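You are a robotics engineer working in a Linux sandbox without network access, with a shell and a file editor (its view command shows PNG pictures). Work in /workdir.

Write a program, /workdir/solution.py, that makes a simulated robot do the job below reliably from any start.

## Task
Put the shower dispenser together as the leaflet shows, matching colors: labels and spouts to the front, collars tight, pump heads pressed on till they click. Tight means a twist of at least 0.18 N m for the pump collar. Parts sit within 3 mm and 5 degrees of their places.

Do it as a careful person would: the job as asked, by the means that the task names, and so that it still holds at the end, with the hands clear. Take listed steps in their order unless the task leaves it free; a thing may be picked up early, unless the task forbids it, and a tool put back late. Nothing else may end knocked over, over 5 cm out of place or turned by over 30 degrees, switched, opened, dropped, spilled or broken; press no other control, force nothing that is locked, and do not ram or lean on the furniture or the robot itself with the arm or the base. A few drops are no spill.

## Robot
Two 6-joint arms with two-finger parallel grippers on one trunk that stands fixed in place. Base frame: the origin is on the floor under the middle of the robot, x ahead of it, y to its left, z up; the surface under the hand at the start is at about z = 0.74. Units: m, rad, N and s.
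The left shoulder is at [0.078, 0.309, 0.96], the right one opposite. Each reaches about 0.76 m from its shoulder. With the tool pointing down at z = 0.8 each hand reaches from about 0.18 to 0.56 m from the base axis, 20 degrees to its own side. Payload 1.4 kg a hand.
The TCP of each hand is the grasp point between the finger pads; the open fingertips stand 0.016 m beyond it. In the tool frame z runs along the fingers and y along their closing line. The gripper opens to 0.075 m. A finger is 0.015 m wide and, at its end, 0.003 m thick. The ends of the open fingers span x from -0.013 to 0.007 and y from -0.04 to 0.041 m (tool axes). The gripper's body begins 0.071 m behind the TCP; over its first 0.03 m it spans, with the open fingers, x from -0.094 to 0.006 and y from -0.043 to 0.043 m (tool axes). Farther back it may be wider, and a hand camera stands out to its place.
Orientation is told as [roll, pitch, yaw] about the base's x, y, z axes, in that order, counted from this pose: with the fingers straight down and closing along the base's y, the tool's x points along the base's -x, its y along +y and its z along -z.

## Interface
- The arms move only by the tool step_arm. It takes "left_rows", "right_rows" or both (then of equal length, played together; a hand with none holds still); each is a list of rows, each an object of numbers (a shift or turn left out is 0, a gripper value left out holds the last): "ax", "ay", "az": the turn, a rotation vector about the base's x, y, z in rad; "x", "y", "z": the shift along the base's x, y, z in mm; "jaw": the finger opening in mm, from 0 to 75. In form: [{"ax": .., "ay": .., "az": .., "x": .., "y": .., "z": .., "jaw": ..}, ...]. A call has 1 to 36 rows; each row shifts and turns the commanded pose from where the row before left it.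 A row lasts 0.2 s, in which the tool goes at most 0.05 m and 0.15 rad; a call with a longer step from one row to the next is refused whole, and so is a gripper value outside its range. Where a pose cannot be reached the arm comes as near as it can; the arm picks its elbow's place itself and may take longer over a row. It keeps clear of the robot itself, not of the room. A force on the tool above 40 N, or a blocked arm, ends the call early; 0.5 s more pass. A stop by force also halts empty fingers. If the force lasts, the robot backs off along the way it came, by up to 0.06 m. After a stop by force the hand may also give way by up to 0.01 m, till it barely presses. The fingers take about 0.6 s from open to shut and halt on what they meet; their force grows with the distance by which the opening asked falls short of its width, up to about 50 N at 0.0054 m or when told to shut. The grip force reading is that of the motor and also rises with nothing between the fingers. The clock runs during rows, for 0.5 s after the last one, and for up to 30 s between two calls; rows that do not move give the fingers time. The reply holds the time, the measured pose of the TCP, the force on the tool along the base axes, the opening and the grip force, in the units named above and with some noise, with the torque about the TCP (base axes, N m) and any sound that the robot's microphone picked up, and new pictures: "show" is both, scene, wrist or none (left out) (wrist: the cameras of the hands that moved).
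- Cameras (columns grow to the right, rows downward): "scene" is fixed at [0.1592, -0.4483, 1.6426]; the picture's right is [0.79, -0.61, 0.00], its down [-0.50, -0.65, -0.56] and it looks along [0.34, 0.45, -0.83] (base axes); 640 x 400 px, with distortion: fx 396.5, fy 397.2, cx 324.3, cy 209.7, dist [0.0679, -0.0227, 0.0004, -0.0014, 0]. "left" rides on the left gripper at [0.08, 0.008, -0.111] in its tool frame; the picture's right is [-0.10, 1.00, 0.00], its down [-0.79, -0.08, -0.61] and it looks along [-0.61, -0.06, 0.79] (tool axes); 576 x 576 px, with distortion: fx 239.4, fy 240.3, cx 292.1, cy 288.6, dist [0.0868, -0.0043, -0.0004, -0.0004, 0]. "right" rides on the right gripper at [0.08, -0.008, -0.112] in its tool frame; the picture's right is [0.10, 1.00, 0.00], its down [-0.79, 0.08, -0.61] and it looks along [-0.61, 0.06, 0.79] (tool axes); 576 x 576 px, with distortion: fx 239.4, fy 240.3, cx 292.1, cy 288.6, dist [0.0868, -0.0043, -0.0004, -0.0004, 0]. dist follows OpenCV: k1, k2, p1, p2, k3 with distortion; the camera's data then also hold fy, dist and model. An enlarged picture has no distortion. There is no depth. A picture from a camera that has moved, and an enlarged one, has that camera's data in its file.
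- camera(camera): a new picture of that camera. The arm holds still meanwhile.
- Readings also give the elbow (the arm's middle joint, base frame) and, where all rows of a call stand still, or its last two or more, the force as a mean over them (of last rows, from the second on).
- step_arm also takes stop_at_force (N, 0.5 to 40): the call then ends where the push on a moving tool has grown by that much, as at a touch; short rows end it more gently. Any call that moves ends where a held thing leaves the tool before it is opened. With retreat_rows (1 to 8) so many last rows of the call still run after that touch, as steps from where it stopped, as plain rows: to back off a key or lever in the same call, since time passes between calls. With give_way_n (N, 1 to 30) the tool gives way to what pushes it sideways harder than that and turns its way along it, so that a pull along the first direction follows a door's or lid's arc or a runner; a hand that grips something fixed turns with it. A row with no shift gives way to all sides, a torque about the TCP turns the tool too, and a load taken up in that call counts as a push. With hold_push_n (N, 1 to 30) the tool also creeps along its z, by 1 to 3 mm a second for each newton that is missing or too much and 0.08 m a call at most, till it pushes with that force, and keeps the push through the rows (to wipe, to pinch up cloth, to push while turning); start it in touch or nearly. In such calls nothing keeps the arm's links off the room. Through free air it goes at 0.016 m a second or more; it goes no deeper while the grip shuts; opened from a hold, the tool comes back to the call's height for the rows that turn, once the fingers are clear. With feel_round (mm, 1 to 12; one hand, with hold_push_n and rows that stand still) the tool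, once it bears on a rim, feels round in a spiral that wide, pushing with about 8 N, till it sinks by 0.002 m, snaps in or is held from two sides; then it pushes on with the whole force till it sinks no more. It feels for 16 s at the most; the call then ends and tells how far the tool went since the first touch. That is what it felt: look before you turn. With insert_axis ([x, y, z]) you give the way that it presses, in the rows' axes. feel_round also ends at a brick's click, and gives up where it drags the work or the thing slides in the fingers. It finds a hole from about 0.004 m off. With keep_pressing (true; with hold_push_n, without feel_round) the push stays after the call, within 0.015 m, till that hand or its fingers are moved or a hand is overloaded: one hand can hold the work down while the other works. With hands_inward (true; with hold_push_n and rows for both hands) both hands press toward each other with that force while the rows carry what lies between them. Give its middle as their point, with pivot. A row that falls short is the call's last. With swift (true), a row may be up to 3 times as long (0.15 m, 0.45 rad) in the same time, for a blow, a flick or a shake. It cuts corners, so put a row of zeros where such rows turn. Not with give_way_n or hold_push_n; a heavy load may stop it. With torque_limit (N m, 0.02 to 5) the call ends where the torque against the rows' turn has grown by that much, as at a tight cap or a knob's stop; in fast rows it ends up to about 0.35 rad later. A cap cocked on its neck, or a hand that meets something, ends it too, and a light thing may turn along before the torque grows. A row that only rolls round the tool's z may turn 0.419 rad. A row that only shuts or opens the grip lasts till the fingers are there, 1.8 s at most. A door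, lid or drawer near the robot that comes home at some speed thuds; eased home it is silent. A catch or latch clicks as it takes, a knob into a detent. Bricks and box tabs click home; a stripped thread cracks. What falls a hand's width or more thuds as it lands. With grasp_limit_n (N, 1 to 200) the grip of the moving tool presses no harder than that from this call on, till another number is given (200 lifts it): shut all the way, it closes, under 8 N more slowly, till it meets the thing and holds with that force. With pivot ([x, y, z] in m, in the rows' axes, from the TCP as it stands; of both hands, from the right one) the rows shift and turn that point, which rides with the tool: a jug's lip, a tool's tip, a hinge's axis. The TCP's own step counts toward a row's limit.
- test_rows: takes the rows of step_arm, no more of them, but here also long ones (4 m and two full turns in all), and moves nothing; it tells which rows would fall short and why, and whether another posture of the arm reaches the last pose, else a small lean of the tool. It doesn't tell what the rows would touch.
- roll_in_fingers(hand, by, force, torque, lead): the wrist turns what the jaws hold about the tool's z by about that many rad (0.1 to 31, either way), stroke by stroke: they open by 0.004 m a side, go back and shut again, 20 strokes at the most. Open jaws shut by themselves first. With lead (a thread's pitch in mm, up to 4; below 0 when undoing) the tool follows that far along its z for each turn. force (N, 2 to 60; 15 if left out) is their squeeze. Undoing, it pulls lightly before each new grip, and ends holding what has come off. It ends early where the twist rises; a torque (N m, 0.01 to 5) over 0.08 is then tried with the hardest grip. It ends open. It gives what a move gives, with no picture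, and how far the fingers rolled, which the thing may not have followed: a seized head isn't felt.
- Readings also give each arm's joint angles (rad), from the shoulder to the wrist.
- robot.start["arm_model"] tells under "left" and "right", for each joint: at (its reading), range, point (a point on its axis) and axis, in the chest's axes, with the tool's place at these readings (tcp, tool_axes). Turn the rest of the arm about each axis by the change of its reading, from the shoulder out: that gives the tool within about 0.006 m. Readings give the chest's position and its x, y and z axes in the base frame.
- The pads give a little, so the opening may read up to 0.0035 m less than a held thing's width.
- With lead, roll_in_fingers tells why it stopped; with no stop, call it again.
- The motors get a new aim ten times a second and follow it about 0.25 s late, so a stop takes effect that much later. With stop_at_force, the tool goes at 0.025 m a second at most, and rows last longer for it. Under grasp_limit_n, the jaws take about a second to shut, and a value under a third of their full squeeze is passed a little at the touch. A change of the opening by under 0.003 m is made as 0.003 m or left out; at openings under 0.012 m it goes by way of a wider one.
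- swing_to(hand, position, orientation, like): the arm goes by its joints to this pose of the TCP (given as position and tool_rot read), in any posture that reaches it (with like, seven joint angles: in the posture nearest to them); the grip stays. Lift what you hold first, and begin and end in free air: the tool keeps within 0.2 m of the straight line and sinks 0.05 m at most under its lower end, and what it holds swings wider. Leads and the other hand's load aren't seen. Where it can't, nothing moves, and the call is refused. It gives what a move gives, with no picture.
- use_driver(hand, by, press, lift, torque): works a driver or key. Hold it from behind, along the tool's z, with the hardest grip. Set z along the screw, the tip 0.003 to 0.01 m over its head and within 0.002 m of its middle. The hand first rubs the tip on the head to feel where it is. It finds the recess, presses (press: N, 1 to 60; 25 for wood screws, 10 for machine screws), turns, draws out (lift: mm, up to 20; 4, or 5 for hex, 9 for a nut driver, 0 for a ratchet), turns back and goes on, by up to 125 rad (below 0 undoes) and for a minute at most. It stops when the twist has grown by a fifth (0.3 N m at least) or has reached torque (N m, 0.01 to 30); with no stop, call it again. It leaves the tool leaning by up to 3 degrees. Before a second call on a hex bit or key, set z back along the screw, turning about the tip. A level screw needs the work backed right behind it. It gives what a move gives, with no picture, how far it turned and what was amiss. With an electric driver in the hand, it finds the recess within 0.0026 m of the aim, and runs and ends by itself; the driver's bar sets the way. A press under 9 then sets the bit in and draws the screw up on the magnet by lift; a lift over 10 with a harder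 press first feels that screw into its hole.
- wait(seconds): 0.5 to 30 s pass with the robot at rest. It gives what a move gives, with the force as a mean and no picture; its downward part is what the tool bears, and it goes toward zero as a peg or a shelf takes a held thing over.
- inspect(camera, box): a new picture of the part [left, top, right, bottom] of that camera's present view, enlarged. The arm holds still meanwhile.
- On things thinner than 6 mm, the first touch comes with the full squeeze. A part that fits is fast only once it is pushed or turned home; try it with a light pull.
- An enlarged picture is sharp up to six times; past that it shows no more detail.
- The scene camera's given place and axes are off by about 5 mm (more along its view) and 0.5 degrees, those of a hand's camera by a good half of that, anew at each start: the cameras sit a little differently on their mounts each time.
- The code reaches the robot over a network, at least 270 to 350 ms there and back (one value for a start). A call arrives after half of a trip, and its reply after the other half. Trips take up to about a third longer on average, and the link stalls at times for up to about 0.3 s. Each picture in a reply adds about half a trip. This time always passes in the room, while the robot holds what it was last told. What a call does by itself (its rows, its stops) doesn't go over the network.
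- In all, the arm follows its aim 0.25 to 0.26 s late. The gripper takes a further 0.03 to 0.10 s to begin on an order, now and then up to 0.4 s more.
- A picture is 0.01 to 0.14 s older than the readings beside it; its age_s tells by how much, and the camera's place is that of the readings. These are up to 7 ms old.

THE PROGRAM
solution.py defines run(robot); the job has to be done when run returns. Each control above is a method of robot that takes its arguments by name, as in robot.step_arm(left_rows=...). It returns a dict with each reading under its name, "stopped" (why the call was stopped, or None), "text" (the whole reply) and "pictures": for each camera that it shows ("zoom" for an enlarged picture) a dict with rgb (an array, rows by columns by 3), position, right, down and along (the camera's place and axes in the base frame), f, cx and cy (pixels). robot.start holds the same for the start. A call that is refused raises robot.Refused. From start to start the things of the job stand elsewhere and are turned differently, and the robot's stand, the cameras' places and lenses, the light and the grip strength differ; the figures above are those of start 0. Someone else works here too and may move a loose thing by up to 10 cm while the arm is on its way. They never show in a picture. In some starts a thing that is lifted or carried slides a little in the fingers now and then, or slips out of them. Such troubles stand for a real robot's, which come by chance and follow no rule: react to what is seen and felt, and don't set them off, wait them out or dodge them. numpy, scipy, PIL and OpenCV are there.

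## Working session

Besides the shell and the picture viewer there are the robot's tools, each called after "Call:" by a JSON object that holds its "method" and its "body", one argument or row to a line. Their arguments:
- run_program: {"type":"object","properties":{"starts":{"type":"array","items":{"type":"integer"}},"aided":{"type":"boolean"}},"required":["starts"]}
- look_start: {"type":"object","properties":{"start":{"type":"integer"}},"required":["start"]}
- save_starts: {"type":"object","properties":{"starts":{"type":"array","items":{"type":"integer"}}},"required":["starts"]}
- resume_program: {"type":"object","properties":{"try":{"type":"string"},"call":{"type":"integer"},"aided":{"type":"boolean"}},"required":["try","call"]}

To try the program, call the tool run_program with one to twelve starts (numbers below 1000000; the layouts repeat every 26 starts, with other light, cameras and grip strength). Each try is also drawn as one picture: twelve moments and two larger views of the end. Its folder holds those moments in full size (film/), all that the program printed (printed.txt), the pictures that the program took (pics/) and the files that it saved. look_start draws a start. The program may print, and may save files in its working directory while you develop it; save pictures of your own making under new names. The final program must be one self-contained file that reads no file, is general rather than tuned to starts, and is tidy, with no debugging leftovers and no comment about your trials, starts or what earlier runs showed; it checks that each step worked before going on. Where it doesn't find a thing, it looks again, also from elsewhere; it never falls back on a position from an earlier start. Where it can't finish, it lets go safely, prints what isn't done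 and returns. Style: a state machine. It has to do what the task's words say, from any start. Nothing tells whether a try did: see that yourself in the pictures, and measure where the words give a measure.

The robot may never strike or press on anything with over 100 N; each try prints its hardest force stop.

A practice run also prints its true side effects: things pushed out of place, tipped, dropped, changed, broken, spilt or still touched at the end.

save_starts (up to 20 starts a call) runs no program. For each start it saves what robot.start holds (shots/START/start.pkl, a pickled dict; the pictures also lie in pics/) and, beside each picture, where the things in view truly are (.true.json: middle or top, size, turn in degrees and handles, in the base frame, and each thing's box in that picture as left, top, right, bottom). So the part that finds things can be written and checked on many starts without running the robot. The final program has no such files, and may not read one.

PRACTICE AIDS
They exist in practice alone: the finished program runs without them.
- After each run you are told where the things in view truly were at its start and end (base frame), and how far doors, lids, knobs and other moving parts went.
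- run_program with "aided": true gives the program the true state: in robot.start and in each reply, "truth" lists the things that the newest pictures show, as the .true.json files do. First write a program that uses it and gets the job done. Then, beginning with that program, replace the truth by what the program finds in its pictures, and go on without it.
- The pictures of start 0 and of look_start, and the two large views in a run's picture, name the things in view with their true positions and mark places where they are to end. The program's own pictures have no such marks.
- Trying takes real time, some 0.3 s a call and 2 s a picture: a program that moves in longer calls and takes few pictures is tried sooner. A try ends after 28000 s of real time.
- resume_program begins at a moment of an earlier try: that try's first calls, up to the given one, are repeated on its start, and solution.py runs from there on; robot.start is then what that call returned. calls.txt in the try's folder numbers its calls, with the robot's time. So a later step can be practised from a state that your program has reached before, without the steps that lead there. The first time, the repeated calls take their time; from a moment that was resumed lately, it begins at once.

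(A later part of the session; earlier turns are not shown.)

```bash
cd /workdir; cat src/g_world.py; cat dev/labtest.py
```

```text
# ----------------------------------------------------------------------------------------------------- the world

BOARD_IN_RACK, BOARD_IN_HOLDER = shift(-0.11, 0.26), shift(-0.045)
BOARD_HALF, TABLE_AREA = np.array([0.16, 0.39]), np.array([[-0.21, -0.52], [0.36, 0.56]])
LEAFLET = shift(0.18) @ turn(Y, 24 * DEG), Shape([block(0, 80, -185, 185, 0, 290)])
TRAY = shift(0.25, 0.39), Shape([block(0, 330, -100, 100, -8, 12)])
BARS = np.eye(4), Shape([block(-131, -63, y - 5, y + 5, 0, 12) for y in (-289, -221)])
PLATFORM = np.eye(4), Shape([block(-300, 150, -420, 420, 500, 950)])


class World:
    """What is known of the arms and the things, and how pictures add to it."""

    def __init__(self, start):
        self.belief = belief = Belief()
        self.arms = [Arm(belief, name, start) for name in SIDES]
        self.holder, self.rack = Thing(belief, 'holder', HOLDER, 'wood'), Thing(belief, 'rack', RACK, 'wood')
        self.trough, self.yoke = Thing(belief, 'trough', TROUGH, 'white'), Thing(belief, 'yoke', YOKE, 'wood')
        self.bottles = [Thing(belief, colour + ' bottle', BOTTLE, colour) for colour in COLOURS]
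        self.heads = [Thing(belief, colour + ' head', HEAD, tint)
                      for colour, tint in zip(COLOURS, ('teal', 'purple', 'light orange'))]
        self.pumps = [Thing(belief, f'pump {k}', PUMP, 'white') for k in (1, 2, 3)]
        self.collars = [Thing(belief, f'collar {k}', COLLAR, 'black') for k in (1, 2, 3)]
        self.things = [self.holder, self.rack, *self.bottles, self.yoke, self.trough, *self.pumps, *self.collars,
                       *self.heads]

    @property
    def board(self):
        return self.rack.pose @ BOARD_IN_RACK if self.rack.known else self.holder.pose @ BOARD_IN_HOLDER

    def other(self, arm):
        return self.arms[arm is self.arms[0]]

    def known(self, *but):
        return [thing for thing in self.things if thing not in but and all(t.known for t in [thing, *thing.bearers])]

    def carried(self, thing):
        return any(arm.held is thing for arm in self.arms)

    def ground(self, points, border=0.0):
        """The height of the mat or the table under points."""
        if not (self.rack.known or self.holder.known):
            return np.full(points.shape[:-1], MAT)
        on_board = (np.abs(apply(inverse(self.board), points)[..., :2]) < BOARD_HALF + border).all(-1)
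        return np.where(on_board, MAT, TABLE)

    def on_table(self, points):
        if not (self.rack.known or self.holder.known):
            return np.ones(points.shape[:-1], bool)
        xy = apply(inverse(self.board), points)[..., :2]
        return ((xy > TABLE_AREA[0]) & (xy < TABLE_AREA[1])).all(-1)

    def before_leaflet(self, points):
        return self.on_table(points) & (points[..., X] < (self.board @ LEAFLET[0])[X, 3])

    def obstacles(self, *but):
        """The poses and shapes of all that stands in the way."""
        found = [(thing.pose, thing.shape) for thing in self.known(*but) if not self.carried(thing)] + [PLATFORM]
        if self.rack.known or self.holder.known:
            found += [(self.board @ T, shape) for T, shape in (TRAY, BARS)]
            found += [(shift(self.board[X, 3], 0, MAT) @ LEAFLET[0], LEAFLET[1])]
        return found

    def bodies(self, but=None):
        """The poses and shapes of all that may hide a thing."""
        return ([(thing.pose, thing.shape) for thing in self.known(but)]
                + [(arm.pose, hand_shape(round(arm.width / MM))) for arm in self.arms])

    def blockers(self, camera, but=None):
        view = inverse(camera.pose)
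        return np.vstack([apply(view @ T, shape.triangles) for T, shape in self.bodies(but)])

    def match(self, picture, thing):
        """Matches a thing's outline where it is thought to be."""
        T, J = self.belief.relative(picture.camera, thing)
        return register(picture, thing.shape, thing.tint, T, J @ self.belief.cov @ J.T,
                        self.blockers(picture.camera, thing))

    def match_guess(self, picture, thing, T, rest):
        """Matches a thing's outline from a guessed pose, of which only the place in the picture is sure."""
        seen, J = inverse(picture.camera.pose) @ T, adjoint(inverse(T)) @ picture.camera.jacobian()
        A = adjoint(pose(T[:3, :3].T, thing.shape.centre))
        cov = J @ self.belief.cov @ J.T + (A * rest.sigma ** 2) @ A.T + 1e-12 * np.eye(6)
        across = skew(unit(apply(seen, thing.shape.centre[None])[0])) @ seen[:3, :3]
        H = np.c_[across, -across @ skew(thing.shape.centre)] / (0.002 + 0.04 * thing.shape.radius)
        return register(picture, thing.shape, thing.tint, seen, np.linalg.inv(np.linalg.inv(cov) + H.T @ H),
                        self.blockers(picture.camera, thing))

    def check(self, picture, thing):
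        """Corrects the estimate by a thing in a picture, if it is there. Gives the match."""
        match = self.match(picture, thing)
        if match.points >= 20 and match.support > thing.kind.needed:
            self.belief.learn(picture.camera, thing, match.T, match.info, match.pull)
        return match

    def watch(self, pictures, things, insist=()):
        """Corrects the estimate by some things in some pictures. Gives, for each picture and thing, 1 if it is there,
        -1 if it is not, and 0 if that can't be seen. To insist on a thing is to allow, where the outlines fit badly,
        that it has slid or that the arms are farther off than they use to be."""
        def worth(matches):
            return sum(max(m.support - thing.kind.needed, -0.03) * min(m.points / 100, 1)
                       for (_, thing), m in matches.items())

        before = self.belief.save()
        matches = {(picture, thing): self.check(picture, thing) for picture in pictures for thing in things}
        if insist and any(m.points >= 20 and m.support < thing.kind.needed + 0.12 * (m.points >= 60)
                          for (_, thing), m in matches.items() if thing in insist or m.points >= 60):
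            first = self.belief.save()
            self.belief.restore(before)
            self.doubt(insist)
            wider = {pair: self.check(*pair) for pair in sorted(matches, key=lambda pair: -matches[pair].points)}
            if worth(wider) > worth(matches) + 0.12:
                matches = wider
            else:
                self.belief.restore(first)
        seen = {pair: np.sign(m.support - pair[1].kind.needed) * (m.points >= 20) for pair, m in matches.items()}
        for (picture, thing), there in seen.items():
            if there > 0:
                self.read_label(picture, thing)
        return np.array([[seen[picture, thing] for thing in things] for picture in pictures])

    def doubt(self, things):
        """Allows for things having slid in the fingers or over the table, and for larger errors of the arms."""
        for thing in dict.fromkeys([thing, *thing.bearers][-1] for thing in things):
            if self.carried(thing):
                pads = apply(inverse(thing.local), np.array([[0, 0, PAD]]))[0]
                thing.loosen(spread([4, 0.5, 4], [2, 9, 2]), thing.parent.pose, pads)
                spin = 5.2 * MM / length(thing.shape.points[:, :2]).max()
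                thing.loosen(spread(0, [0, 0, spin / DEG]), thing.pose)
            else:
                thing.loosen(spread([5, 5, 0.1], [0.05, 0.05, 3]), about=thing.shape.centre)
        for arm in self.arms:
            arm.posture.fade(np.full(6, 0.6), 2.2)

    def check_mount(self, picture, arm):
        """Finds from the fingers' outline where the camera sits on its hand."""
        T, J = self.belief.relative(arm.camera, arm)
        shape = hand_shape(round(arm.width / MM))
        match = register(picture, shape, 'black', T, J @ self.belief.cov @ J.T, np.zeros((0, 3, 3)))
        if match.support > 0.36:
            self.belief.learn(arm.camera, arm, match.T, 0.3 * match.info, 0.3 * match.pull)

    def laid(self, kind, rest, spot):
        """The poses of a kind of thing that lies in one way at a spot, at its several yaws."""
        centre = apply(rest.pose, kind.shape.centre[None])[0]
        return shift(*spot[:2], self.ground(spot[None], 0.01)[0]) @ turn(Z, rest.yaws) @ shift(*-centre[:2]) @ rest.pose

    def guesses(self, chart, kind, middle, radius):
        """Poses on the table at which a chart may show a kind of thing, the likeliest first."""
        found = []
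        for rest in kind.rests:
            height = MAT + apply(rest.pose, kind.shape.centre[None])[0, Z]
            for spot in chart.spots(middle, radius, height, kind.size):
                fits = chart.overlay(kind.shape, self.laid(kind, rest, spot), 0.008 + 0.7 * kind.shape.radius)
                found += [(score, T, rest) for score, T in sorted(fits, key=lambda fit: -fit[0])[:2]]
        found.sort(key=lambda guess: guess[2].handicap - guess[0])
        return [(T, rest) for score, T, rest in found[:4 + len(kind.rests)] if score > max(0.3, 0.6 * found[0][0])]

    def search(self, picture, thing, middle, radius):
        """Looks for a thing on the table round a point: for a white or black one on the mat first, where it stands
        out, and then in front of the leaflet. Tells whether it was found."""
        kind, bodies = thing.kind, self.bodies(thing)
        allowed = self.on_table if thing.tint in HUES else lambda places: self.ground(places, -0.006) == MAT
        chart = Chart(picture, thing.tint, bodies, allowed)
        if self.adopt(chart, thing, self.guesses(chart, kind, middle, radius), kind.support, 0.38):
            return True
        if thing.tint in HUES:
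            return False
        chart = Chart(picture, thing.tint, bodies, self.before_leaflet)
        if thing.tint == 'black':
            return self.adopt(chart, thing, self.guesses(chart, kind, middle, radius), kind.support + 0.12, 0.38)
        fits = sorted(chart.trace(kind.shape, self.laid(kind, kind.rests[0], middle), radius), key=lambda fit: -fit[0])
        guesses = [(T, kind.rests[0]) for score, T in fits[:4] if score > 0.4]
        return self.adopt(chart, thing, guesses, kind.support + 0.05, -np.inf)

    def adopt(self, chart, thing, guesses, least_support, least_score):
        """Takes the best of some guesses for a thing, if its outline is there and it stands out well enough."""
        picture, found = chart.picture, []
        for T, rest in guesses:
            match = self.match_guess(picture, thing, T, rest)
            there = picture.camera.pose @ match.T
            centre = apply(there, thing.shape.centre[None])
            score = chart.overlay(thing.shape, there[None], 0.0)[0][0]
            free = all(o.shape.distance(apply(inverse(o.pose), centre))[0] > 0.004 for o in self.known(thing))
            whole = picture.inside(picture.project(apply(match.T, thing.shape.points))).mean() > 0.75
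            support = match.support - rest.handicap
            if free and whole and match.points >= 40 and support > least_support and score > least_score:
                found.append((score + support, T, rest, match))
        if not found:
            return False
        _, T, rest, match = max(found, key=lambda entry: entry[0])
        thing.restart(Room, T, rest.sigma, thing.shape.centre)
        thing.known, thing.label = True, np.zeros(4)
        self.belief.learn(picture.camera, thing, match.T, match.info, match.pull)
        self.read_label(picture, thing)
        return True

    def read_dots(self, picture):
        """How much of each colour a picture, if there is one, shows on the floor of each socket."""
        if picture is None:
            return np.zeros((len(COLOURS), len(SOCKETS)))
        spots = np.array([[(SOCKET_X + r * np.cos(a), y + r * np.sin(a), FLOOR) for r in (3, 7, 11) for a in range(6)]
                          for y in SOCKETS]) * MM
        uv = picture.project(apply(inverse(picture.camera.pose) @ self.holder.pose, spots))
        return np.array([(sample(picture.likeness(colour), uv) * picture.inside(uv)).mean(1) for colour in COLOURS])

    def read_label(self, picture, bottle):
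        """Gathers which face of a bottle has the label."""
        if bottle.kind is not BOTTLE:
            return
        T = inverse(picture.camera.pose) @ bottle.pose
        label = [(-26, y, z) for y in (-14, 0, 14) for z in (50, 60, 70, 80, 89)]
        bare = [(-26, y, z) for y in (-14, 0, 14) for z in (12, 22, 33, 99)]
        blockers = self.blockers(picture.camera, bottle)
        for k in range(4):
            face = T @ turn(Z, k * np.pi / 2)
            P = apply(face, np.array(label + bare) * MM)
            uv = picture.project(P)
            seen = picture.inside(uv) & (unit(P) @ face[:3, X] > 0.2) & ~hidden(P, blockers)
            like = sample(picture.likeness(bottle.tint), uv[:, None])[:, 0]
            on, off = like[:len(label)][seen[:len(label)]], like[len(label):][seen[len(label):]]
            if len(on) >= 5 and len(off) >= 3 and off.mean() > 0.6:
                bottle.label[k] += np.clip(5 * (off.mean() - on.mean() - 0.4), -1, 1)


import pickle,numpy as np,cv2
np.set_printoptions(precision=2,suppress=True,linewidth=200)
D=pickle.load(open('/workdir/dev/labset.pkl','rb'))+[d for d in pickle.load(open('/workdir/dev/lab1054.pkl','rb')) if d['sup']>.4 or d['k']==0 and d['n']<200]
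CH={'teal':0,'purple':1,'orange':2}
Y=np.arange(-15,16,5)
def stat(d,gap=4):
    c=CH[d['name'].split()[0]];L=np.log(d['rgb'].astype(float)+10);v=[]
    for a,b in((94-gap,94+gap),(44+gap,44-gap)):
        ok=d['seen'][a,26+Y]&d['seen'][b,26+Y];dl=(L[a,26+Y]-L[b,26+Y])[ok]
        v+=list(np.c_[dl[:,c],dl[:,c]-(dl.sum(1)-dl[:,c])/2])
    return (np.median(v,0),len(v)) if len(v)>=5 else (None,len(v))
def old(d):
    g=lambda Z_:[float(d['like'][z,26+y]) for y in(-14,0,14) for z in Z_ if d['seen'][z,26+y]]
    on,off=g((50,60,70,80,89)),g((12,22,33,99))
    if d['cos']>.2 and len(on)>=5 and len(off)>=3 and np.mean(off)>.6: return np.clip(5*(np.mean(off)-np.mean(on)-.4),-1,1)
if __name__=='__main__':
  for col in CH:
    for lab in(True,False,None):
      for lo,hi in((.2,.35),(.35,1)):
        E=[d for d in D if d['label'] is lab and col in d['name'] and lo<d['cos']<=hi];S=np.array([s for s in(stat(d)[0] for d in E) if s is not None]);O=np.array([o for o in map(old,E) if o is not None])
        if len(S): print(col,lab,(lo,hi),len(E),len(S),'weak',np.percentile(S[:,0],[0,2,10,50,90,98,100]),'chroma',np.percentile(S[:,1],[0,2,10,50,90,98,100]),'old',len(O),(O>0).sum())
  for d in D:
    if d['run']=='1054': print(d['n'],d['k'],stat(d))
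  h=np.concatenate([cv2.cvtColor(d['rgb'].astype(np.float32),cv2.COLOR_RGB2HSV)[10:100:4,10:43:4,0][d['seen'][10:100:4,10:43:4]] for d in D if 'purple' in d['name'] and d['label'] is False]);print('hue',np.percentile(h,[1,3,10,50,90,97,99,99.7]))
  for d in D:
    if d['run']=='1054' and d['n']in(160,175): print(cv2.cvtColor(d['rgb'].astype(np.float32),cv2.COLOR_RGB2HSV)[10:100:10,26].T)
```

```bash
cd /workdir; cat src/j_job.py
```

```text
# ------------------------------------------------------------------------------------------------------- the job

REGIONS = np.array([(-0.04, 0.0), (0.01, -0.26), (-0.05, 0.25), (0.13, 0.3), (0.12, 0.0), (-0.08, 0.42), (0.25, 0.42),
                    (-0.1, -0.4), (0.2, -0.38), (-0.12, -0.14), (0.25, 0.14)])
REGION_RADIUS = 0.15
RACK_SLOTS = shift(0, np.array([0.05, 0.0, -0.05]), (119 - FLANGE) * MM)
PUMP_SEAT, COLLAR_SEAT, HEAD_SEAT = NECK_TOP - FLANGE, 117.0, 152.0
HEAD_PERCH = 5 * MM                 # how far over its seat a head rests till it is pressed
THREAD_LENGTH, THREAD_PITCH, COLLAR_PADS = 6.0, 3.0, 130.0
SQUEEZE, PAD_GIVE = 8 * MM, 4.5 * MM
LIGHT_GRIP, FULL_GRIP = 15, 200
HANDY_DISTANCE, MOST_PULL = 0.5, 0.04       # for the holder, which has to end within 5 cm of where it stood
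PRESSES = (5, 9, 12, 14.5, 17, 19.5, 22, 24)
TIGHT = 0.38                        # as it is read: the twist that is asked for, and twice the wrist's friction
ROCKING = {BOTTLE: spread([0.5, 0.5, 0.3], 1.0), YOKE: spread([2, 2, 0.6], [0.5, 1.0, 1.0])}
MOST_FAILURES, MOST_TROUBLES, MOST_SEARCHES, MOST_SECONDS = 12, 40, 2, 2400


def disc(middle, radius):
    a = np.arange(8) * np.pi / 4
    return middle + np.c_[radius * np.cos(a), radius * np.sin(a), np.zeros(8)]


def sockets_by(dots):
    """The socket of each colour, if what was seen of the dots leaves no doubt."""
    *_, (second, _), (best, order) = sorted((dots[range(3), order].sum(), order) for order in permutations(range(3)))
    return order if best > second + 0.4 else None


@dataclass(eq=False)
class Step:
    """A part, and its place in the frame of the part that bears it."""
    thing: Thing
    support: Thing
    place: np.ndarray
    screwed: bool = False
    turned: float = 0.0
    done: bool = False
    failures: int = 0

    @property
    def goal(self):
        return self.support.pose @ self.place

    def goal_like(self, T):
        """Of the poses that the part may have in its place, the one nearest to a pose."""
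        kind, yaw = self.thing.kind, yaw_of(inverse(self.goal) @ T)
        return self.goal @ turn(Z, yaw if kind.round else max(np.array(kind.yaws) * DEG, key=lambda a: np.cos(a - yaw)))

    @property
    def nearest_goal(self):
        return self.goal_like(self.thing.pose)

    @property
    def stuck(self):
        """Whether the part must not be lifted: the holder, or a head on its stem, which would take the bottle along."""
        kind, off = self.thing.kind, (self.thing.pose - self.goal)[:3, 3]
        return kind is HOLDER or kind is HEAD and length(off[:2]) < 7 * MM and off[Z] < 7.5 * MM

    @property
    def fitted(self):
        thing, off = self.thing, inverse(self.nearest_goal) @ self.thing.pose
        return (not thing.mislabelled and length(apply(off, thing.shape.centre[None])[0] - thing.shape.centre) < 3 * MM
                and length(rotvec(off)) < 4.5 * DEG)


class Job:
    """The state machine. Each state does its work, checks it and returns the next state."""

    def __init__(self, robot):
        self.world = World(robot.start)
        self.planner = Planner(self.world)
        self.driver = Driver(robot, self.world, self.planner)
        self.stages, self.step, self.move = [], None, None
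        self.origin = None          # where the held part was taken
        self.rims = []              # that the held part has yet to pass
        self.turns = None           # the grips of a stroke on a collar
        self.misses = self.setbacks = self.troubles = 0     # at this rim, with this grip, and in all
        self.searches = 0           # of the whole table, in vain

    @property
    def steps(self):
        return [step for stage in self.stages for step in stage]

    @property
    def spent(self):
        """Whether it is time to give up."""
        return (self.troubles > MOST_TROUBLES or self.searches > MOST_SEARCHES
                or self.driver.reply['time_s'] > MOST_SECONDS
                or any(step.failures >= MOST_FAILURES for step in self.steps if not step.done))

    # Looking

    def rest_pose(self, arm):
        return arm.joints(shift(0.27, 0.37 * arm.side, 1.06) @ leaning(0.0, 12 * DEG))

    def go(self, arm, q, jaw=None):
        """Takes an arm to some joint angles; the other one makes way if it has to."""
        other, travel = self.world.other(arm), self.driver.travel
        crowded = self.planner.apart(arm, np.linspace(arm.q, q, 8)[1:]).min() < self.planner.berth
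        if crowded or not travel(arm, q, jaw):
            travel(other, self.rest_pose(other))
            if not travel(arm, q, jaw):
                raise Trouble(f'there is no free way for the {arm.name} arm')

    def view(self, arm, points, heading, elevation, distance, busy=None):
        q = self.planner.viewpoint(arm, points, heading, elevation, distance, busy)
        if q is not None and np.abs(q - arm.q).max() > 0.02:
            self.go(arm, q, None if arm.held else OPEN)
        return q is not None

    def look(self, arms, points, border, *things, insist=()):
        """Takes pictures of some points with some hands' cameras, and watches things in them."""
        return self.world.watch([self.driver.picture(arm, points, border) for arm in arms], things, insist)

    def sees(self, arm, thing, border):
        """Whether a hand's camera shows a thing about where it is thought to be."""
        return self.look([arm], thing.points, border, *thing.bearers[::-1], thing, insist=[thing])[0, -1] > 0

    def examine(self, thing):
        """Looks at a thing from new sides, till it is seen where it is thought to be."""
        arms = sorted(self.world.arms, key=lambda arm: -arm.side * thing.centre[Y])
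        for heading, elevation in ((-30, 50), (-70, 30)):
            for arm in arms:
                if self.view(arm, thing.points, arm.side * heading * DEG, elevation * DEG, 0.28 + thing.shape.radius,
                             self.world.other(arm).q[None]):
                    if self.sees(arm, thing, 0.03):
                        return True
        return False

    def scan(self, arm, middle, heading, wanted, radius=REGION_RADIUS):
        """Looks at a part of the table, for the wanted things among others."""
        world = self.world
        if not self.view(arm, disc(middle + [0, 0, 0.02], 0.5 * radius), heading, 62 * DEG, 0.46):
            return None
        picture = self.driver.picture(arm, disc(middle + [0, 0, 0.02], radius + 0.04))
        world.watch([picture], [thing for thing in world.known() if length(thing.centre - middle) < radius + 0.12])
        for thing in wanted:
            if not thing.known:
                world.search(picture, thing, middle, radius + 0.03)
        return picture

    def find(self, thing, near):
        """Searches the table for a thing, from where it was expected outwards, with both hands' cameras."""
        world = self.world
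        thing.known = False
        regions = apply(world.board, np.c_[REGIONS, np.zeros(len(REGIONS))])
        regions = [np.r_[near[:2], MAT], *regions[np.argsort(length(regions - near))]]
        for second in (False, True):
            for middle in regions:
                arm = world.arms[int((middle[Y] < 0) != (second and abs(middle[Y]) < 0.22))]
                other = world.other(arm)
                if length((other.pose[:3, 3] - middle)[:2]) < 0.2:
                    self.go(other, self.rest_pose(other))
                self.scan(arm, middle, arm.side * (0.7 if second and middle[Y] * arm.side > 0.22 else -0.3), [thing])
                if thing.known:
                    return
        self.searches += 1
        raise Trouble(f'the {thing.name} is nowhere to be seen')

    def locate(self, step):
        """Finds a part that has gone out of sight: in its place or in the rack if it was last seen over that, else on
        the table."""
        thing, near, rack = step.thing, step.thing.centre, self.world.rack
        slots = [(rack, rack.pose @ slot) for slot in RACK_SLOTS if thing.kind is PUMP]
        for bearer, T in [(step.support, step.nearest_goal)] + slots:
            if length((thing.pose - T)[:2, 3]) < 0.02 and thing.tilt < 30 * DEG:
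                thing.restart(bearer, T, spread([1.5, 1.5, 5], [3, 3, 8]))
                thing.known = self.examine(thing)
        if not thing.known:
            self.find(thing, near)

    def bearers(self):
        """What the part goes on, and what else tells where that is."""
        world, step = self.world, self.step
        if step.support is world.holder:
            return [world.holder] + world.bottles * (step.thing.kind is YOKE)
        bottle = [step.support, *step.support.bearers][-2]
        return [bottle] + [thing for thing in world.known(step.thing) if bottle in thing.bearers or thing is world.yoke]

    def unsettle(self):
        """Allows for the part having slid in the fingers, and for what it goes on having been pushed."""
        arm, step = self.move.arm, self.step
        if arm.held:
            arm.held.loosen(spread(0.6, 0.8), arm.pose, inverse(arm.held.local)[:3, 3])
        self.world.holder.loosen(spread([1.5, 1.5, 0], [0, 0, 0.7]))
        for bearer in [step.support, *step.support.bearers][:-1]:
            bearer.loosen(spread([0.3, 0.3, 0], 0.15))

    def post(self, arm, points, busy):
        """Sets the idle hand's camera to watch some points from its own side."""
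        self.view(self.world.other(arm), points, arm.side * 55 * DEG, 30 * DEG, 0.34, busy)

    def watch_joint(self):
        """Looks at the part and at what it goes on with both cameras, and sees that both are there."""
        arm, thing, bearers = self.move.arm, self.step.thing, self.bearers()
        points = np.vstack([thing.points, apply(self.step.nearest_goal, thing.shape.points)])
        if bearers[0].kind is BOTTLE:
            points = np.vstack([points, apply(bearers[0].pose, disc(np.array([0, 0, SHOULDER * MM]), 0.02))])
        seen = self.look([arm, self.world.other(arm)], points, 0.02, *bearers, thing, insist=[bearers[0], thing]) > 0
        if not seen[:, :-1].any():
            self.world.holder.known = False
            raise Trouble(f'the {bearers[0].name} is not where it was')
        if not seen[:, -1].any():
            raise Trouble(f'the {thing.name} is not where it should be')

    # States: finding out what to do

    def survey(self):
        """Finds the holder and the parts, and reads from the dots which bottle goes where."""
        world, (left, right) = self.world, self.world.arms
        fingers = np.array([(x, y, z) for x, z in ((0, 0.016), (-0.05, -0.03)) for y in (-0.05, 0.05)])
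        for arm in world.arms:
            world.check_mount(self.driver.picture(arm, apply(arm.pose, fingers), 0.01), arm)
        for x, y in ((0.5, 0.05), (0.55, -0.1), (0.55, 0.2), (0.4, 0.0)):
            if not world.holder.known:
                self.scan(left, np.array([x, y, MAT]), -0.3, [world.holder], 0.2)
        if not world.holder.known:
            self.searches += 1
            raise Trouble('the holder is nowhere to be seen')
        middles = apply(world.board, np.c_[REGIONS, np.zeros(len(REGIONS))])
        dots = world.read_dots(self.scan(left, middles[0], -0.4, [world.trough]))
        for region, heading in ((2, -0.1), (3, 0.0), (3, -0.8), (3, 0.7)):
            if region == 2 or not all(np.diff(np.sort(bottle.label))[-1] > 0.7 for bottle in world.bottles):
                self.scan(left, middles[region], heading, world.bottles + world.heads)
        dots += world.read_dots(self.scan(right, middles[0], 0.4, [world.trough]))
        self.scan(right, middles[1], 0.1, [world.rack, world.yoke] + world.collars)
        if not world.rack.known:
            self.find(world.rack, middles[1])
        for pump, slot in zip(world.pumps, RACK_SLOTS):
            pump.restart(world.rack, world.rack.pose @ slot, spread([1, 1, 0.3], [1, 1, 0.1]), (0, 0, FLANGE * MM))
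            pump.known = True
        for thing in world.things:
            if not thing.known:
                self.find(thing, middles[2 if thing.kind in (BOTTLE, HEAD) else 0 if thing is world.trough else 1])
        for arm, heading in ((left, 0.0), (right, 0.0), (left, -1.0), (right, 1.0)):
            if not sockets_by(dots):
                dots += world.read_dots(self.scan(arm, world.holder.pose[:3, 3], heading, []))
        if not sockets_by(dots):
            self.searches += 1
            raise Trouble('the dots in the holder cannot be made out')
        self.lay_out(sockets_by(dots))
        return self.choose

    def lay_out(self, sockets):
        """Lists the leaflet's steps, given the socket of each colour. A far holder is drawn nearer on the way."""
        world, holder = self.world, self.world.holder
        from_left = sorted(range(3), key=lambda k: -sockets[k])
        bottles, heads = [world.bottles[k] for k in from_left], [world.heads[k] for k in from_left]
        collars = sorted(world.collars, key=lambda collar: -collar.centre[Y])
        pull, loose = min(holder.centre[X] - HANDY_DISTANCE, MOST_PULL), shift(z=(COLLAR_SEAT + THREAD_LENGTH) * MM)
        self.stages = [
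            [Step(world.trough, holder, shift(-33.35 * MM, 0, FLOOR * MM))],
            [Step(holder, Room, shift(-pull) @ holder.pose, done=pull < 0.015)],
            [Step(world.bottles[k], holder, shift(SOCKET_X * MM, SOCKETS[sockets[k]] * MM, FLOOR * MM))
             for k in from_left[::-1]],
            [Step(world.yoke, holder, shift(SOCKET_X * MM, 0, (FLOOR + SHOULDER) * MM))],
            [Step(pump, bottle, shift(z=PUMP_SEAT * MM)) for pump, bottle in zip(world.pumps, bottles)],
            [Step(collar, bottle, loose) for collar, bottle in zip(collars, bottles)],
            [Step(collar, bottle, shift(z=COLLAR_SEAT * MM), True) for collar, bottle in zip(collars, bottles)],
            [Step(head, pump, shift(z=(HEAD_SEAT - PUMP_SEAT) * MM)) for head, pump in zip(heads, world.pumps)][::-1]]

    def choose(self):
        """Picks the next part of the leaflet's present step, and the way to move it."""
        world = self.world
        steps = next(([step for step in stage if not step.done] for stage in self.stages
                      if not all(step.done for step in stage)), None)
        if steps is None:
            return self.review
        holding = any(arm.held for arm in world.arms)
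        for stand in (world.holder, world.rack):
            if not (stand.known or self.spent or holding and self.setbacks > 2):
                stand.known = self.examine(stand)
                if not stand.known:
                    self.find(stand, stand.centre)
        if holding:
            return self.carry
        if self.spent:
            return self.finish
        steps.sort(key=lambda step: (step.thing.known, step.failures, step.thing.tilt > 30 * DEG))
        for self.step in steps:
            thing = self.step.thing
            if self.step.screwed:
                return self.reach
            if not thing.known:
< truncated lines 286-360 >
... is not in the hand as it should be')
        return self.carry

    def place(self, height):
        """The pose of the held part at a height over where it is to go."""
        move, step = self.move, self.step
        if not move.final:
            return shift(z=height) @ move.target
        aside = np.interp(height, (12 * MM, 22 * MM), step.thing.kind.aside) * MM
        return step.goal @ shift(aside, 0, height) @ inverse(step.goal) @ step.goal_like(move.target)

    def target(self, height):
        return self.place(height) @ inverse(self.step.thing.local)

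    def miss(self):
        """How far the held part's foot is beside its way down, and how high it is over its place."""
        thing = self.step.thing
        foot = apply(thing.pose, thing.kind.foot)
        height = apply(inverse(self.place(0.0)), foot)[:, Z].mean()
        return length((foot - apply(self.place(height), thing.kind.foot))[:, :2]).mean(), height

    def aim(self, height):
        """Moves the held part to a height on its way down: by a nudge if it is nearly there."""
        arm, thing, tool = self.move.arm, self.step.thing, self.target(height)
        beside, over = self.miss()
        if beside > 0.006 or abs(over - height) > 0.016 or length(rotvec(tool @ inverse(arm.pose))) > 2 * DEG:
            self.driver.glide(arm, tool)
        else:
            self.driver.nudge(arm, tool, apply(thing.local, thing.kind.foot))

    def carry(self):
        """Takes the part over its place, or over a place where it can be gripped anew."""
        step, thing, arm = self.step, self.step.thing, self.move.arm
        thing.face_label()
        self.move = move = (self.planner.move(thing, step.goal, self.setbacks < 3 and not self.spent)
                            or Move(arm, inverse(thing.local), arm.width, self.origin, False, 0.0))
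        if not move.final:
            self.go(arm, arm.joints(self.target(0.03)))
            return self.put_down
        self.go(arm, arm.joints(self.target(thing.kind.entry)))
        self.post_at_place(arm.q)
        self.rims, self.misses = list(thing.kind.rims), 0
        self.unsettle()
        return self.align

    def align(self):
        """Lines the part up just over the next rim, under both cameras."""
        height, leeway = self.rims[0][0] * MM + OVER_RIM, self.rims[0][1] * MM
        if self.miss()[1] > height + OVER_WAY:
            self.aim(height + 0.004)
        for k in range(10):
            if k in (0, 1, 3, 6):
                self.watch_joint()
            if self.step.thing.mislabelled:
                raise Trouble(f'the label of the {self.step.thing.name} is on another side')
            beside, over = self.miss()
            if beside < leeway * (0.65 + 0.06 * k) and over < height + 0.005:
                break
            self.aim(height)
        return self.enter

    def enter(self):
        """Takes the part through the rim. If it stays on top, it is lifted and lined up again."""
        arm, thing, rim = self.move.arm, self.step.thing, self.rims[0][0] * MM
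        for depth in (0.007, 0.010):
            self.driver.nudge(arm, self.target(rim - depth), apply(thing.local, thing.kind.foot), 0.35)
            if self.miss()[1] < rim - 0.005:
                break
        else:
            self.unsettle()
            self.watch_joint()
        if self.miss()[1] < rim - 0.003:
            self.rims, self.misses = self.rims[1:], 0
            return self.align if self.rims else self.lower
        self.misses += 1
        if self.misses > 3:
            raise Trouble(f'the {thing.name} does not go into its place')
        self.driver.glide(arm, self.target(rim + OVER_RIM))
        return self.align

    def under_spout(self):
        """Whether a finger is under the spout of a head, as it is after taking one that lay on its side."""
        return self.step.thing.kind is HEAD and abs(self.move.grip[X, Y]) > 0.9

    def lower(self):
        """Lets the part down into its place. A head that can't be pressed with this grip is only perched on it."""
        arm, thing = self.move.arm, self.step.thing
        if self.under_spout():
            self.move = replace(self.move, target=self.place(HEAD_PERCH), final=False)
            self.driver.glide(arm, self.target(0.0), pace=0.008)
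            return self.release
        if thing.kind is HEAD:
            return self.press
        for depth in (0.002, 0.005):
            if self.miss()[1] > 1.5 * MM:
                self.driver.glide(arm, self.target(-depth), pace=0.008)
        if self.miss()[1] > 4 * MM + thing.kind.drop:
            raise Trouble(f'the {thing.name} does not go down into its place')
        return self.release

    def press(self):
        """Presses a head onto its stem, harder and harder, till it clicks, and turns its spout to the front."""
        arm, head = self.move.arm, self.step.thing
        for _ in range(3):
            q, clicked = arm.joints(self.target(0.0)), False
            for force in PRESSES:
                clicked = self.driver.push(arm, q, force, head.centre)
                if clicked or self.miss()[1] < -2 * MM or length((head.pose - self.step.goal)[:2, 3]) > 6 * MM:
                    break
            self.driver.ease(arm)
            self.unsettle()
            self.watch_joint()
            if clicked or self.miss()[1] < 2 * MM:
                break
        for _ in range(3):
            if abs(yaw_of(inverse(self.step.goal) @ head.pose)) > 2 * DEG:
                self.driver.glide(arm, self.target(self.miss()[1]))
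                self.watch_joint()
        return self.release

    def slide(self):
        """Draws the holder over the mat, and eases off."""
        arm, self.step.done = self.move.arm, True
        self.driver.glide(arm, self.target(MM), pace=0.006)
        self.driver.relax(arm)
        return self.release

    def put_down(self):
        arm, thing = self.move.arm, self.step.thing
        self.sees(arm, thing, 0.015)
        self.driver.glide(arm, self.target(0.008), self.target(-0.003), pace=0.008)
        return self.release

    def release(self):
        driver, move, step = self.driver, self.move, self.step
        arm, thing = move.arm, step.thing
        height = self.miss()[1]
        thing.hang_on(step.support if move.final else Room)
        arm.held = None
        driver.set_jaw(arm, opening(move.width, RELEASE_ROOM))
        thing.local = inverse(thing.parent.pose) @ shift(z=-height) @ thing.pose
        thing.loosen(spread([1.5, 1.5, 2], [1.5, 1.5, 2]), about=thing.shape.centre)
        if self.under_spout():
            driver.glide(arm, arm.pose @ shift(z=-0.026))
        driver.glide(arm, withdrawn(arm.pose, self.over(thing, move.grip)[1]), pace=0.015)
        return self.verify

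    def verify(self):
        """Sees where the part has got to, and whether that is its place."""
        step, thing, arm = self.step, self.step.thing, self.move.arm
        if not self.move.final:
            thing.known = self.sees(arm, thing, 0.02)
            step.failures += 1
            return self.choose
        seen = self.look([arm, self.world.other(arm)], thing.points, 0.02, *self.bearers(), thing, insist=[thing])
        if not (seen[:, -1].max() > 0 and step.fitted):
            thing.loosen(spread(2, 2), about=thing.shape.centre)
            thing.known = self.examine(thing) or step.screwed
        if not (thing.known and step.fitted):
            raise Trouble(f'the {thing.name} is not in its place')
        if thing.kind.round:
            thing.rename(turn(Z, -yaw_of(thing.local)))
        self.world.belief.learn(step.support, thing, inverse(step.support.pose) @ step.nearest_goal,
                                np.diag(spread([0.8, 0.8, 0.5], [0.4, 0.4, 1.5]) ** -2))
        step.done, self.planner.berth = True, BERTH
        return self.choose

    # States: screwing a collar down

    def pads(self):
        """Where the fingers hold a collar on a bottle that stands upright in its socket."""
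        socket = next(step.goal for step in self.steps if step.thing is self.step.support)
        return apply(socket, np.array([[0, 0, COLLAR_PADS * MM]]))[0]

    def stroke(self):
        """The tool's poses along a stroke on the collar."""
        return shift(*self.pads()) @ self.turns

    def reach(self):
        """Brings a hand's fingers round a collar that sits on its bottle, under the other hand's camera."""
        collar, width = self.step.thing, COLLAR.widths[0]
        arm, self.turns = self.planner.stroke(collar, self.pads(), width)
        if arm is None or len(self.turns) < 5:
            raise Trouble(f'no hand can turn the {collar.name}')
        self.move = Move(arm, self.turns[0], width, self.step.goal, True, 0.0)
        above = arm.joints(shift(z=0.04) @ self.stroke()[0])
        busy = np.vstack([above, arm.joints(self.stroke()[::2])])
        self.post(arm, collar.points, busy)
        self.go(arm, above, opening(width, FINGER_ROOM))
        self.post(arm, collar.points, busy)
        self.unsettle()
        self.watch_joint()
        self.driver.glide(arm, self.stroke()[0])
        return self.screw

    def pinch(self, force):
        """Shuts the fingers on the collar at the start of a stroke."""
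        world, arm, collar = self.world, self.move.arm, self.step.thing
        world.holder.loosen(spread([1.5, 1.5, 0], [0, 0, 0.7]))
        self.look([world.other(arm)], np.vstack([collar.points, self.step.support.points]), 0.02, world.holder,
                  *self.bearers(), collar, insist=[world.holder])
        self.driver.settle(arm, self.stroke()[0], (0, 0, PAD), 2 * MM)
        self.driver.set_jaw(arm, 0.0, grasp_limit_n=force)
        if abs(arm.width - self.move.width) > PAD_GIVE:
            raise Trouble(f'the fingers closed to {arm.width / MM:.0f} mm on the {collar.name}')

    def unpinch(self, angle):
        """Eases off and opens the fingers after the collar has been turned by an angle, which rocks the bottles."""
        arm, collar = self.move.arm, self.step.thing
        self.driver.relax(arm)
        self.driver.set_jaw(arm, opening(self.move.width, FINGER_ROOM), grasp_limit_n=FULL_GRIP)
        self.step.turned += angle
        collar.local[Z, 3] = max(collar.local[Z, 3] - THREAD_PITCH * MM * angle / (2 * np.pi), COLLAR_SEAT * MM)
        collar.loosen(spread([0.1, 0.1, 0.5], 0.1))
        for step in self.steps:
            if step.thing.kind in ROCKING:
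                step.thing.restart(step.support, step.nearest_goal, ROCKING[step.thing.kind])

    def screw(self):
        """One stroke with a light grip, which slips once the collar is down."""
        arm, step = self.move.arm, self.step
        thread = 2 * np.pi * THREAD_LENGTH / THREAD_PITCH + 25 * DEG
        if step.turned > thread * (1.6 + 0.4 * step.failures):
            raise Trouble(f'the {step.thing.name} does not get tight')
        self.pinch(LIGHT_GRIP)
        left = int(np.ceil((thread - step.turned) / STROKE_STEP))
        q = arm.joints(self.stroke()[:left + 1 if left > 0 else None])
        self.driver.bear(arm, np.vstack([arm.q, q[1:]]), 4.0, self.pads())
        self.unpinch((len(q) - 1) * STROKE_STEP)
        self.driver.follow(arm, np.vstack([arm.q, q[-2::-1]]))
        return self.screw if step.turned < thread else self.cinch

    def cinch(self):
        """Turns the collar on with the full grip in small steps, till the twist shows that it is tight."""
        driver, arm = self.driver, self.move.arm
        self.pinch(FULL_GRIP)
        q = resample(arm.joints(self.stroke()[:5]), np.full(4, 2))
        for k in range(1, len(q)):
            driver.bear(arm, q[k - 1:k + 1], 6.0, self.pads())
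            tight = k > 1 and driver.reply[arm.name + '_torque'][Z] > TIGHT
            if tight:
                break
        self.unpinch(k * STROKE_STEP / 2)
        if not tight:
            driver.follow(arm, np.vstack([arm.q, q[k - 1::-1]]))
            return self.screw
        driver.glide(arm, shift(z=0.04) @ arm.pose, pace=0.015)
        return self.verify

    # States: trouble, and the end

    def recover(self):
        """Takes stock after a trouble: opens a hand that holds nothing that it can carry, and lifts the hands clear."""
        self.troubles += 1
        self.setbacks += 1
        self.planner.berth = min(self.planner.berth + 0.015, BERTH + 0.045)
        if self.troubles > MOST_TROUBLES + 6:
            return self.report
        if self.step:
            self.step.failures += 1
            self.step.thing.failed += [self.move] if self.move else []
        for arm in self.world.arms:
            if arm.held and arm.width < self.move.width - PAD_GIVE:
                arm.held.hang_on(Room)
                arm.held.known, arm.held = False, None
            if arm.adrift:
                self.driver.ease(arm)
            if arm.held and self.step.stuck:
                self.driver.relax(arm)
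                return self.release
            if self.move and arm is self.move.arm and not arm.held and arm.jaw < self.move.width:
                self.driver.relax(arm)
                self.driver.set_jaw(arm, opening(self.move.width, RELEASE_ROOM), grasp_limit_n=FULL_GRIP)
            self.driver.rise(arm)
        return self.choose if self.stages else self.finish if self.spent else self.survey

    def review(self):
        """Looks at the whole dispenser from both sides. A head or the trough can still be put right."""
        world = self.world
        steps = list({step.thing: step for step in self.steps if step.thing is not world.holder}.values())
        things = [world.holder] + [step.thing for step in steps]
        points = np.vstack([thing.points for thing in things])
        for thing in things:
            thing.loosen(spread(0.7, [0.3, 0.3, 2 if thing.kind is HEAD else 0.3]))
        for arm in world.arms:
            if self.view(arm, points, -arm.side * 35 * DEG, 40 * DEG, 0.38):
                self.look([arm], points, 0.01, *things, insist=things[:1])
        for step in steps:
            step.done = step.fitted or self.examine(step.thing) and step.fitted
            step.failures += 0 if step.done else 3
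        amiss = {step.thing.kind for step in steps if not step.done}
        return self.choose if amiss and amiss <= {HEAD, TROUGH} else self.finish

    def finish(self):
        """Takes the hands clear."""
        for arm in self.world.arms:
            self.go(arm, self.rest_pose(arm), OPEN)
        return self.report

    def report(self):
        left = dict.fromkeys(step.thing.name for step in self.steps if not step.done)
        print('The dispenser is together.' if self.stages and not left else f"Not done: {', '.join(left) or 'all'}.")


def run(robot):
    job = Job(robot)
    state = job.survey
    while state:
        try:
            state = state()
        except (Trouble, robot.Refused) as trouble:
            print(f'Trouble in the state {state.__name__}: {trouble}')
            state = job.recover
```

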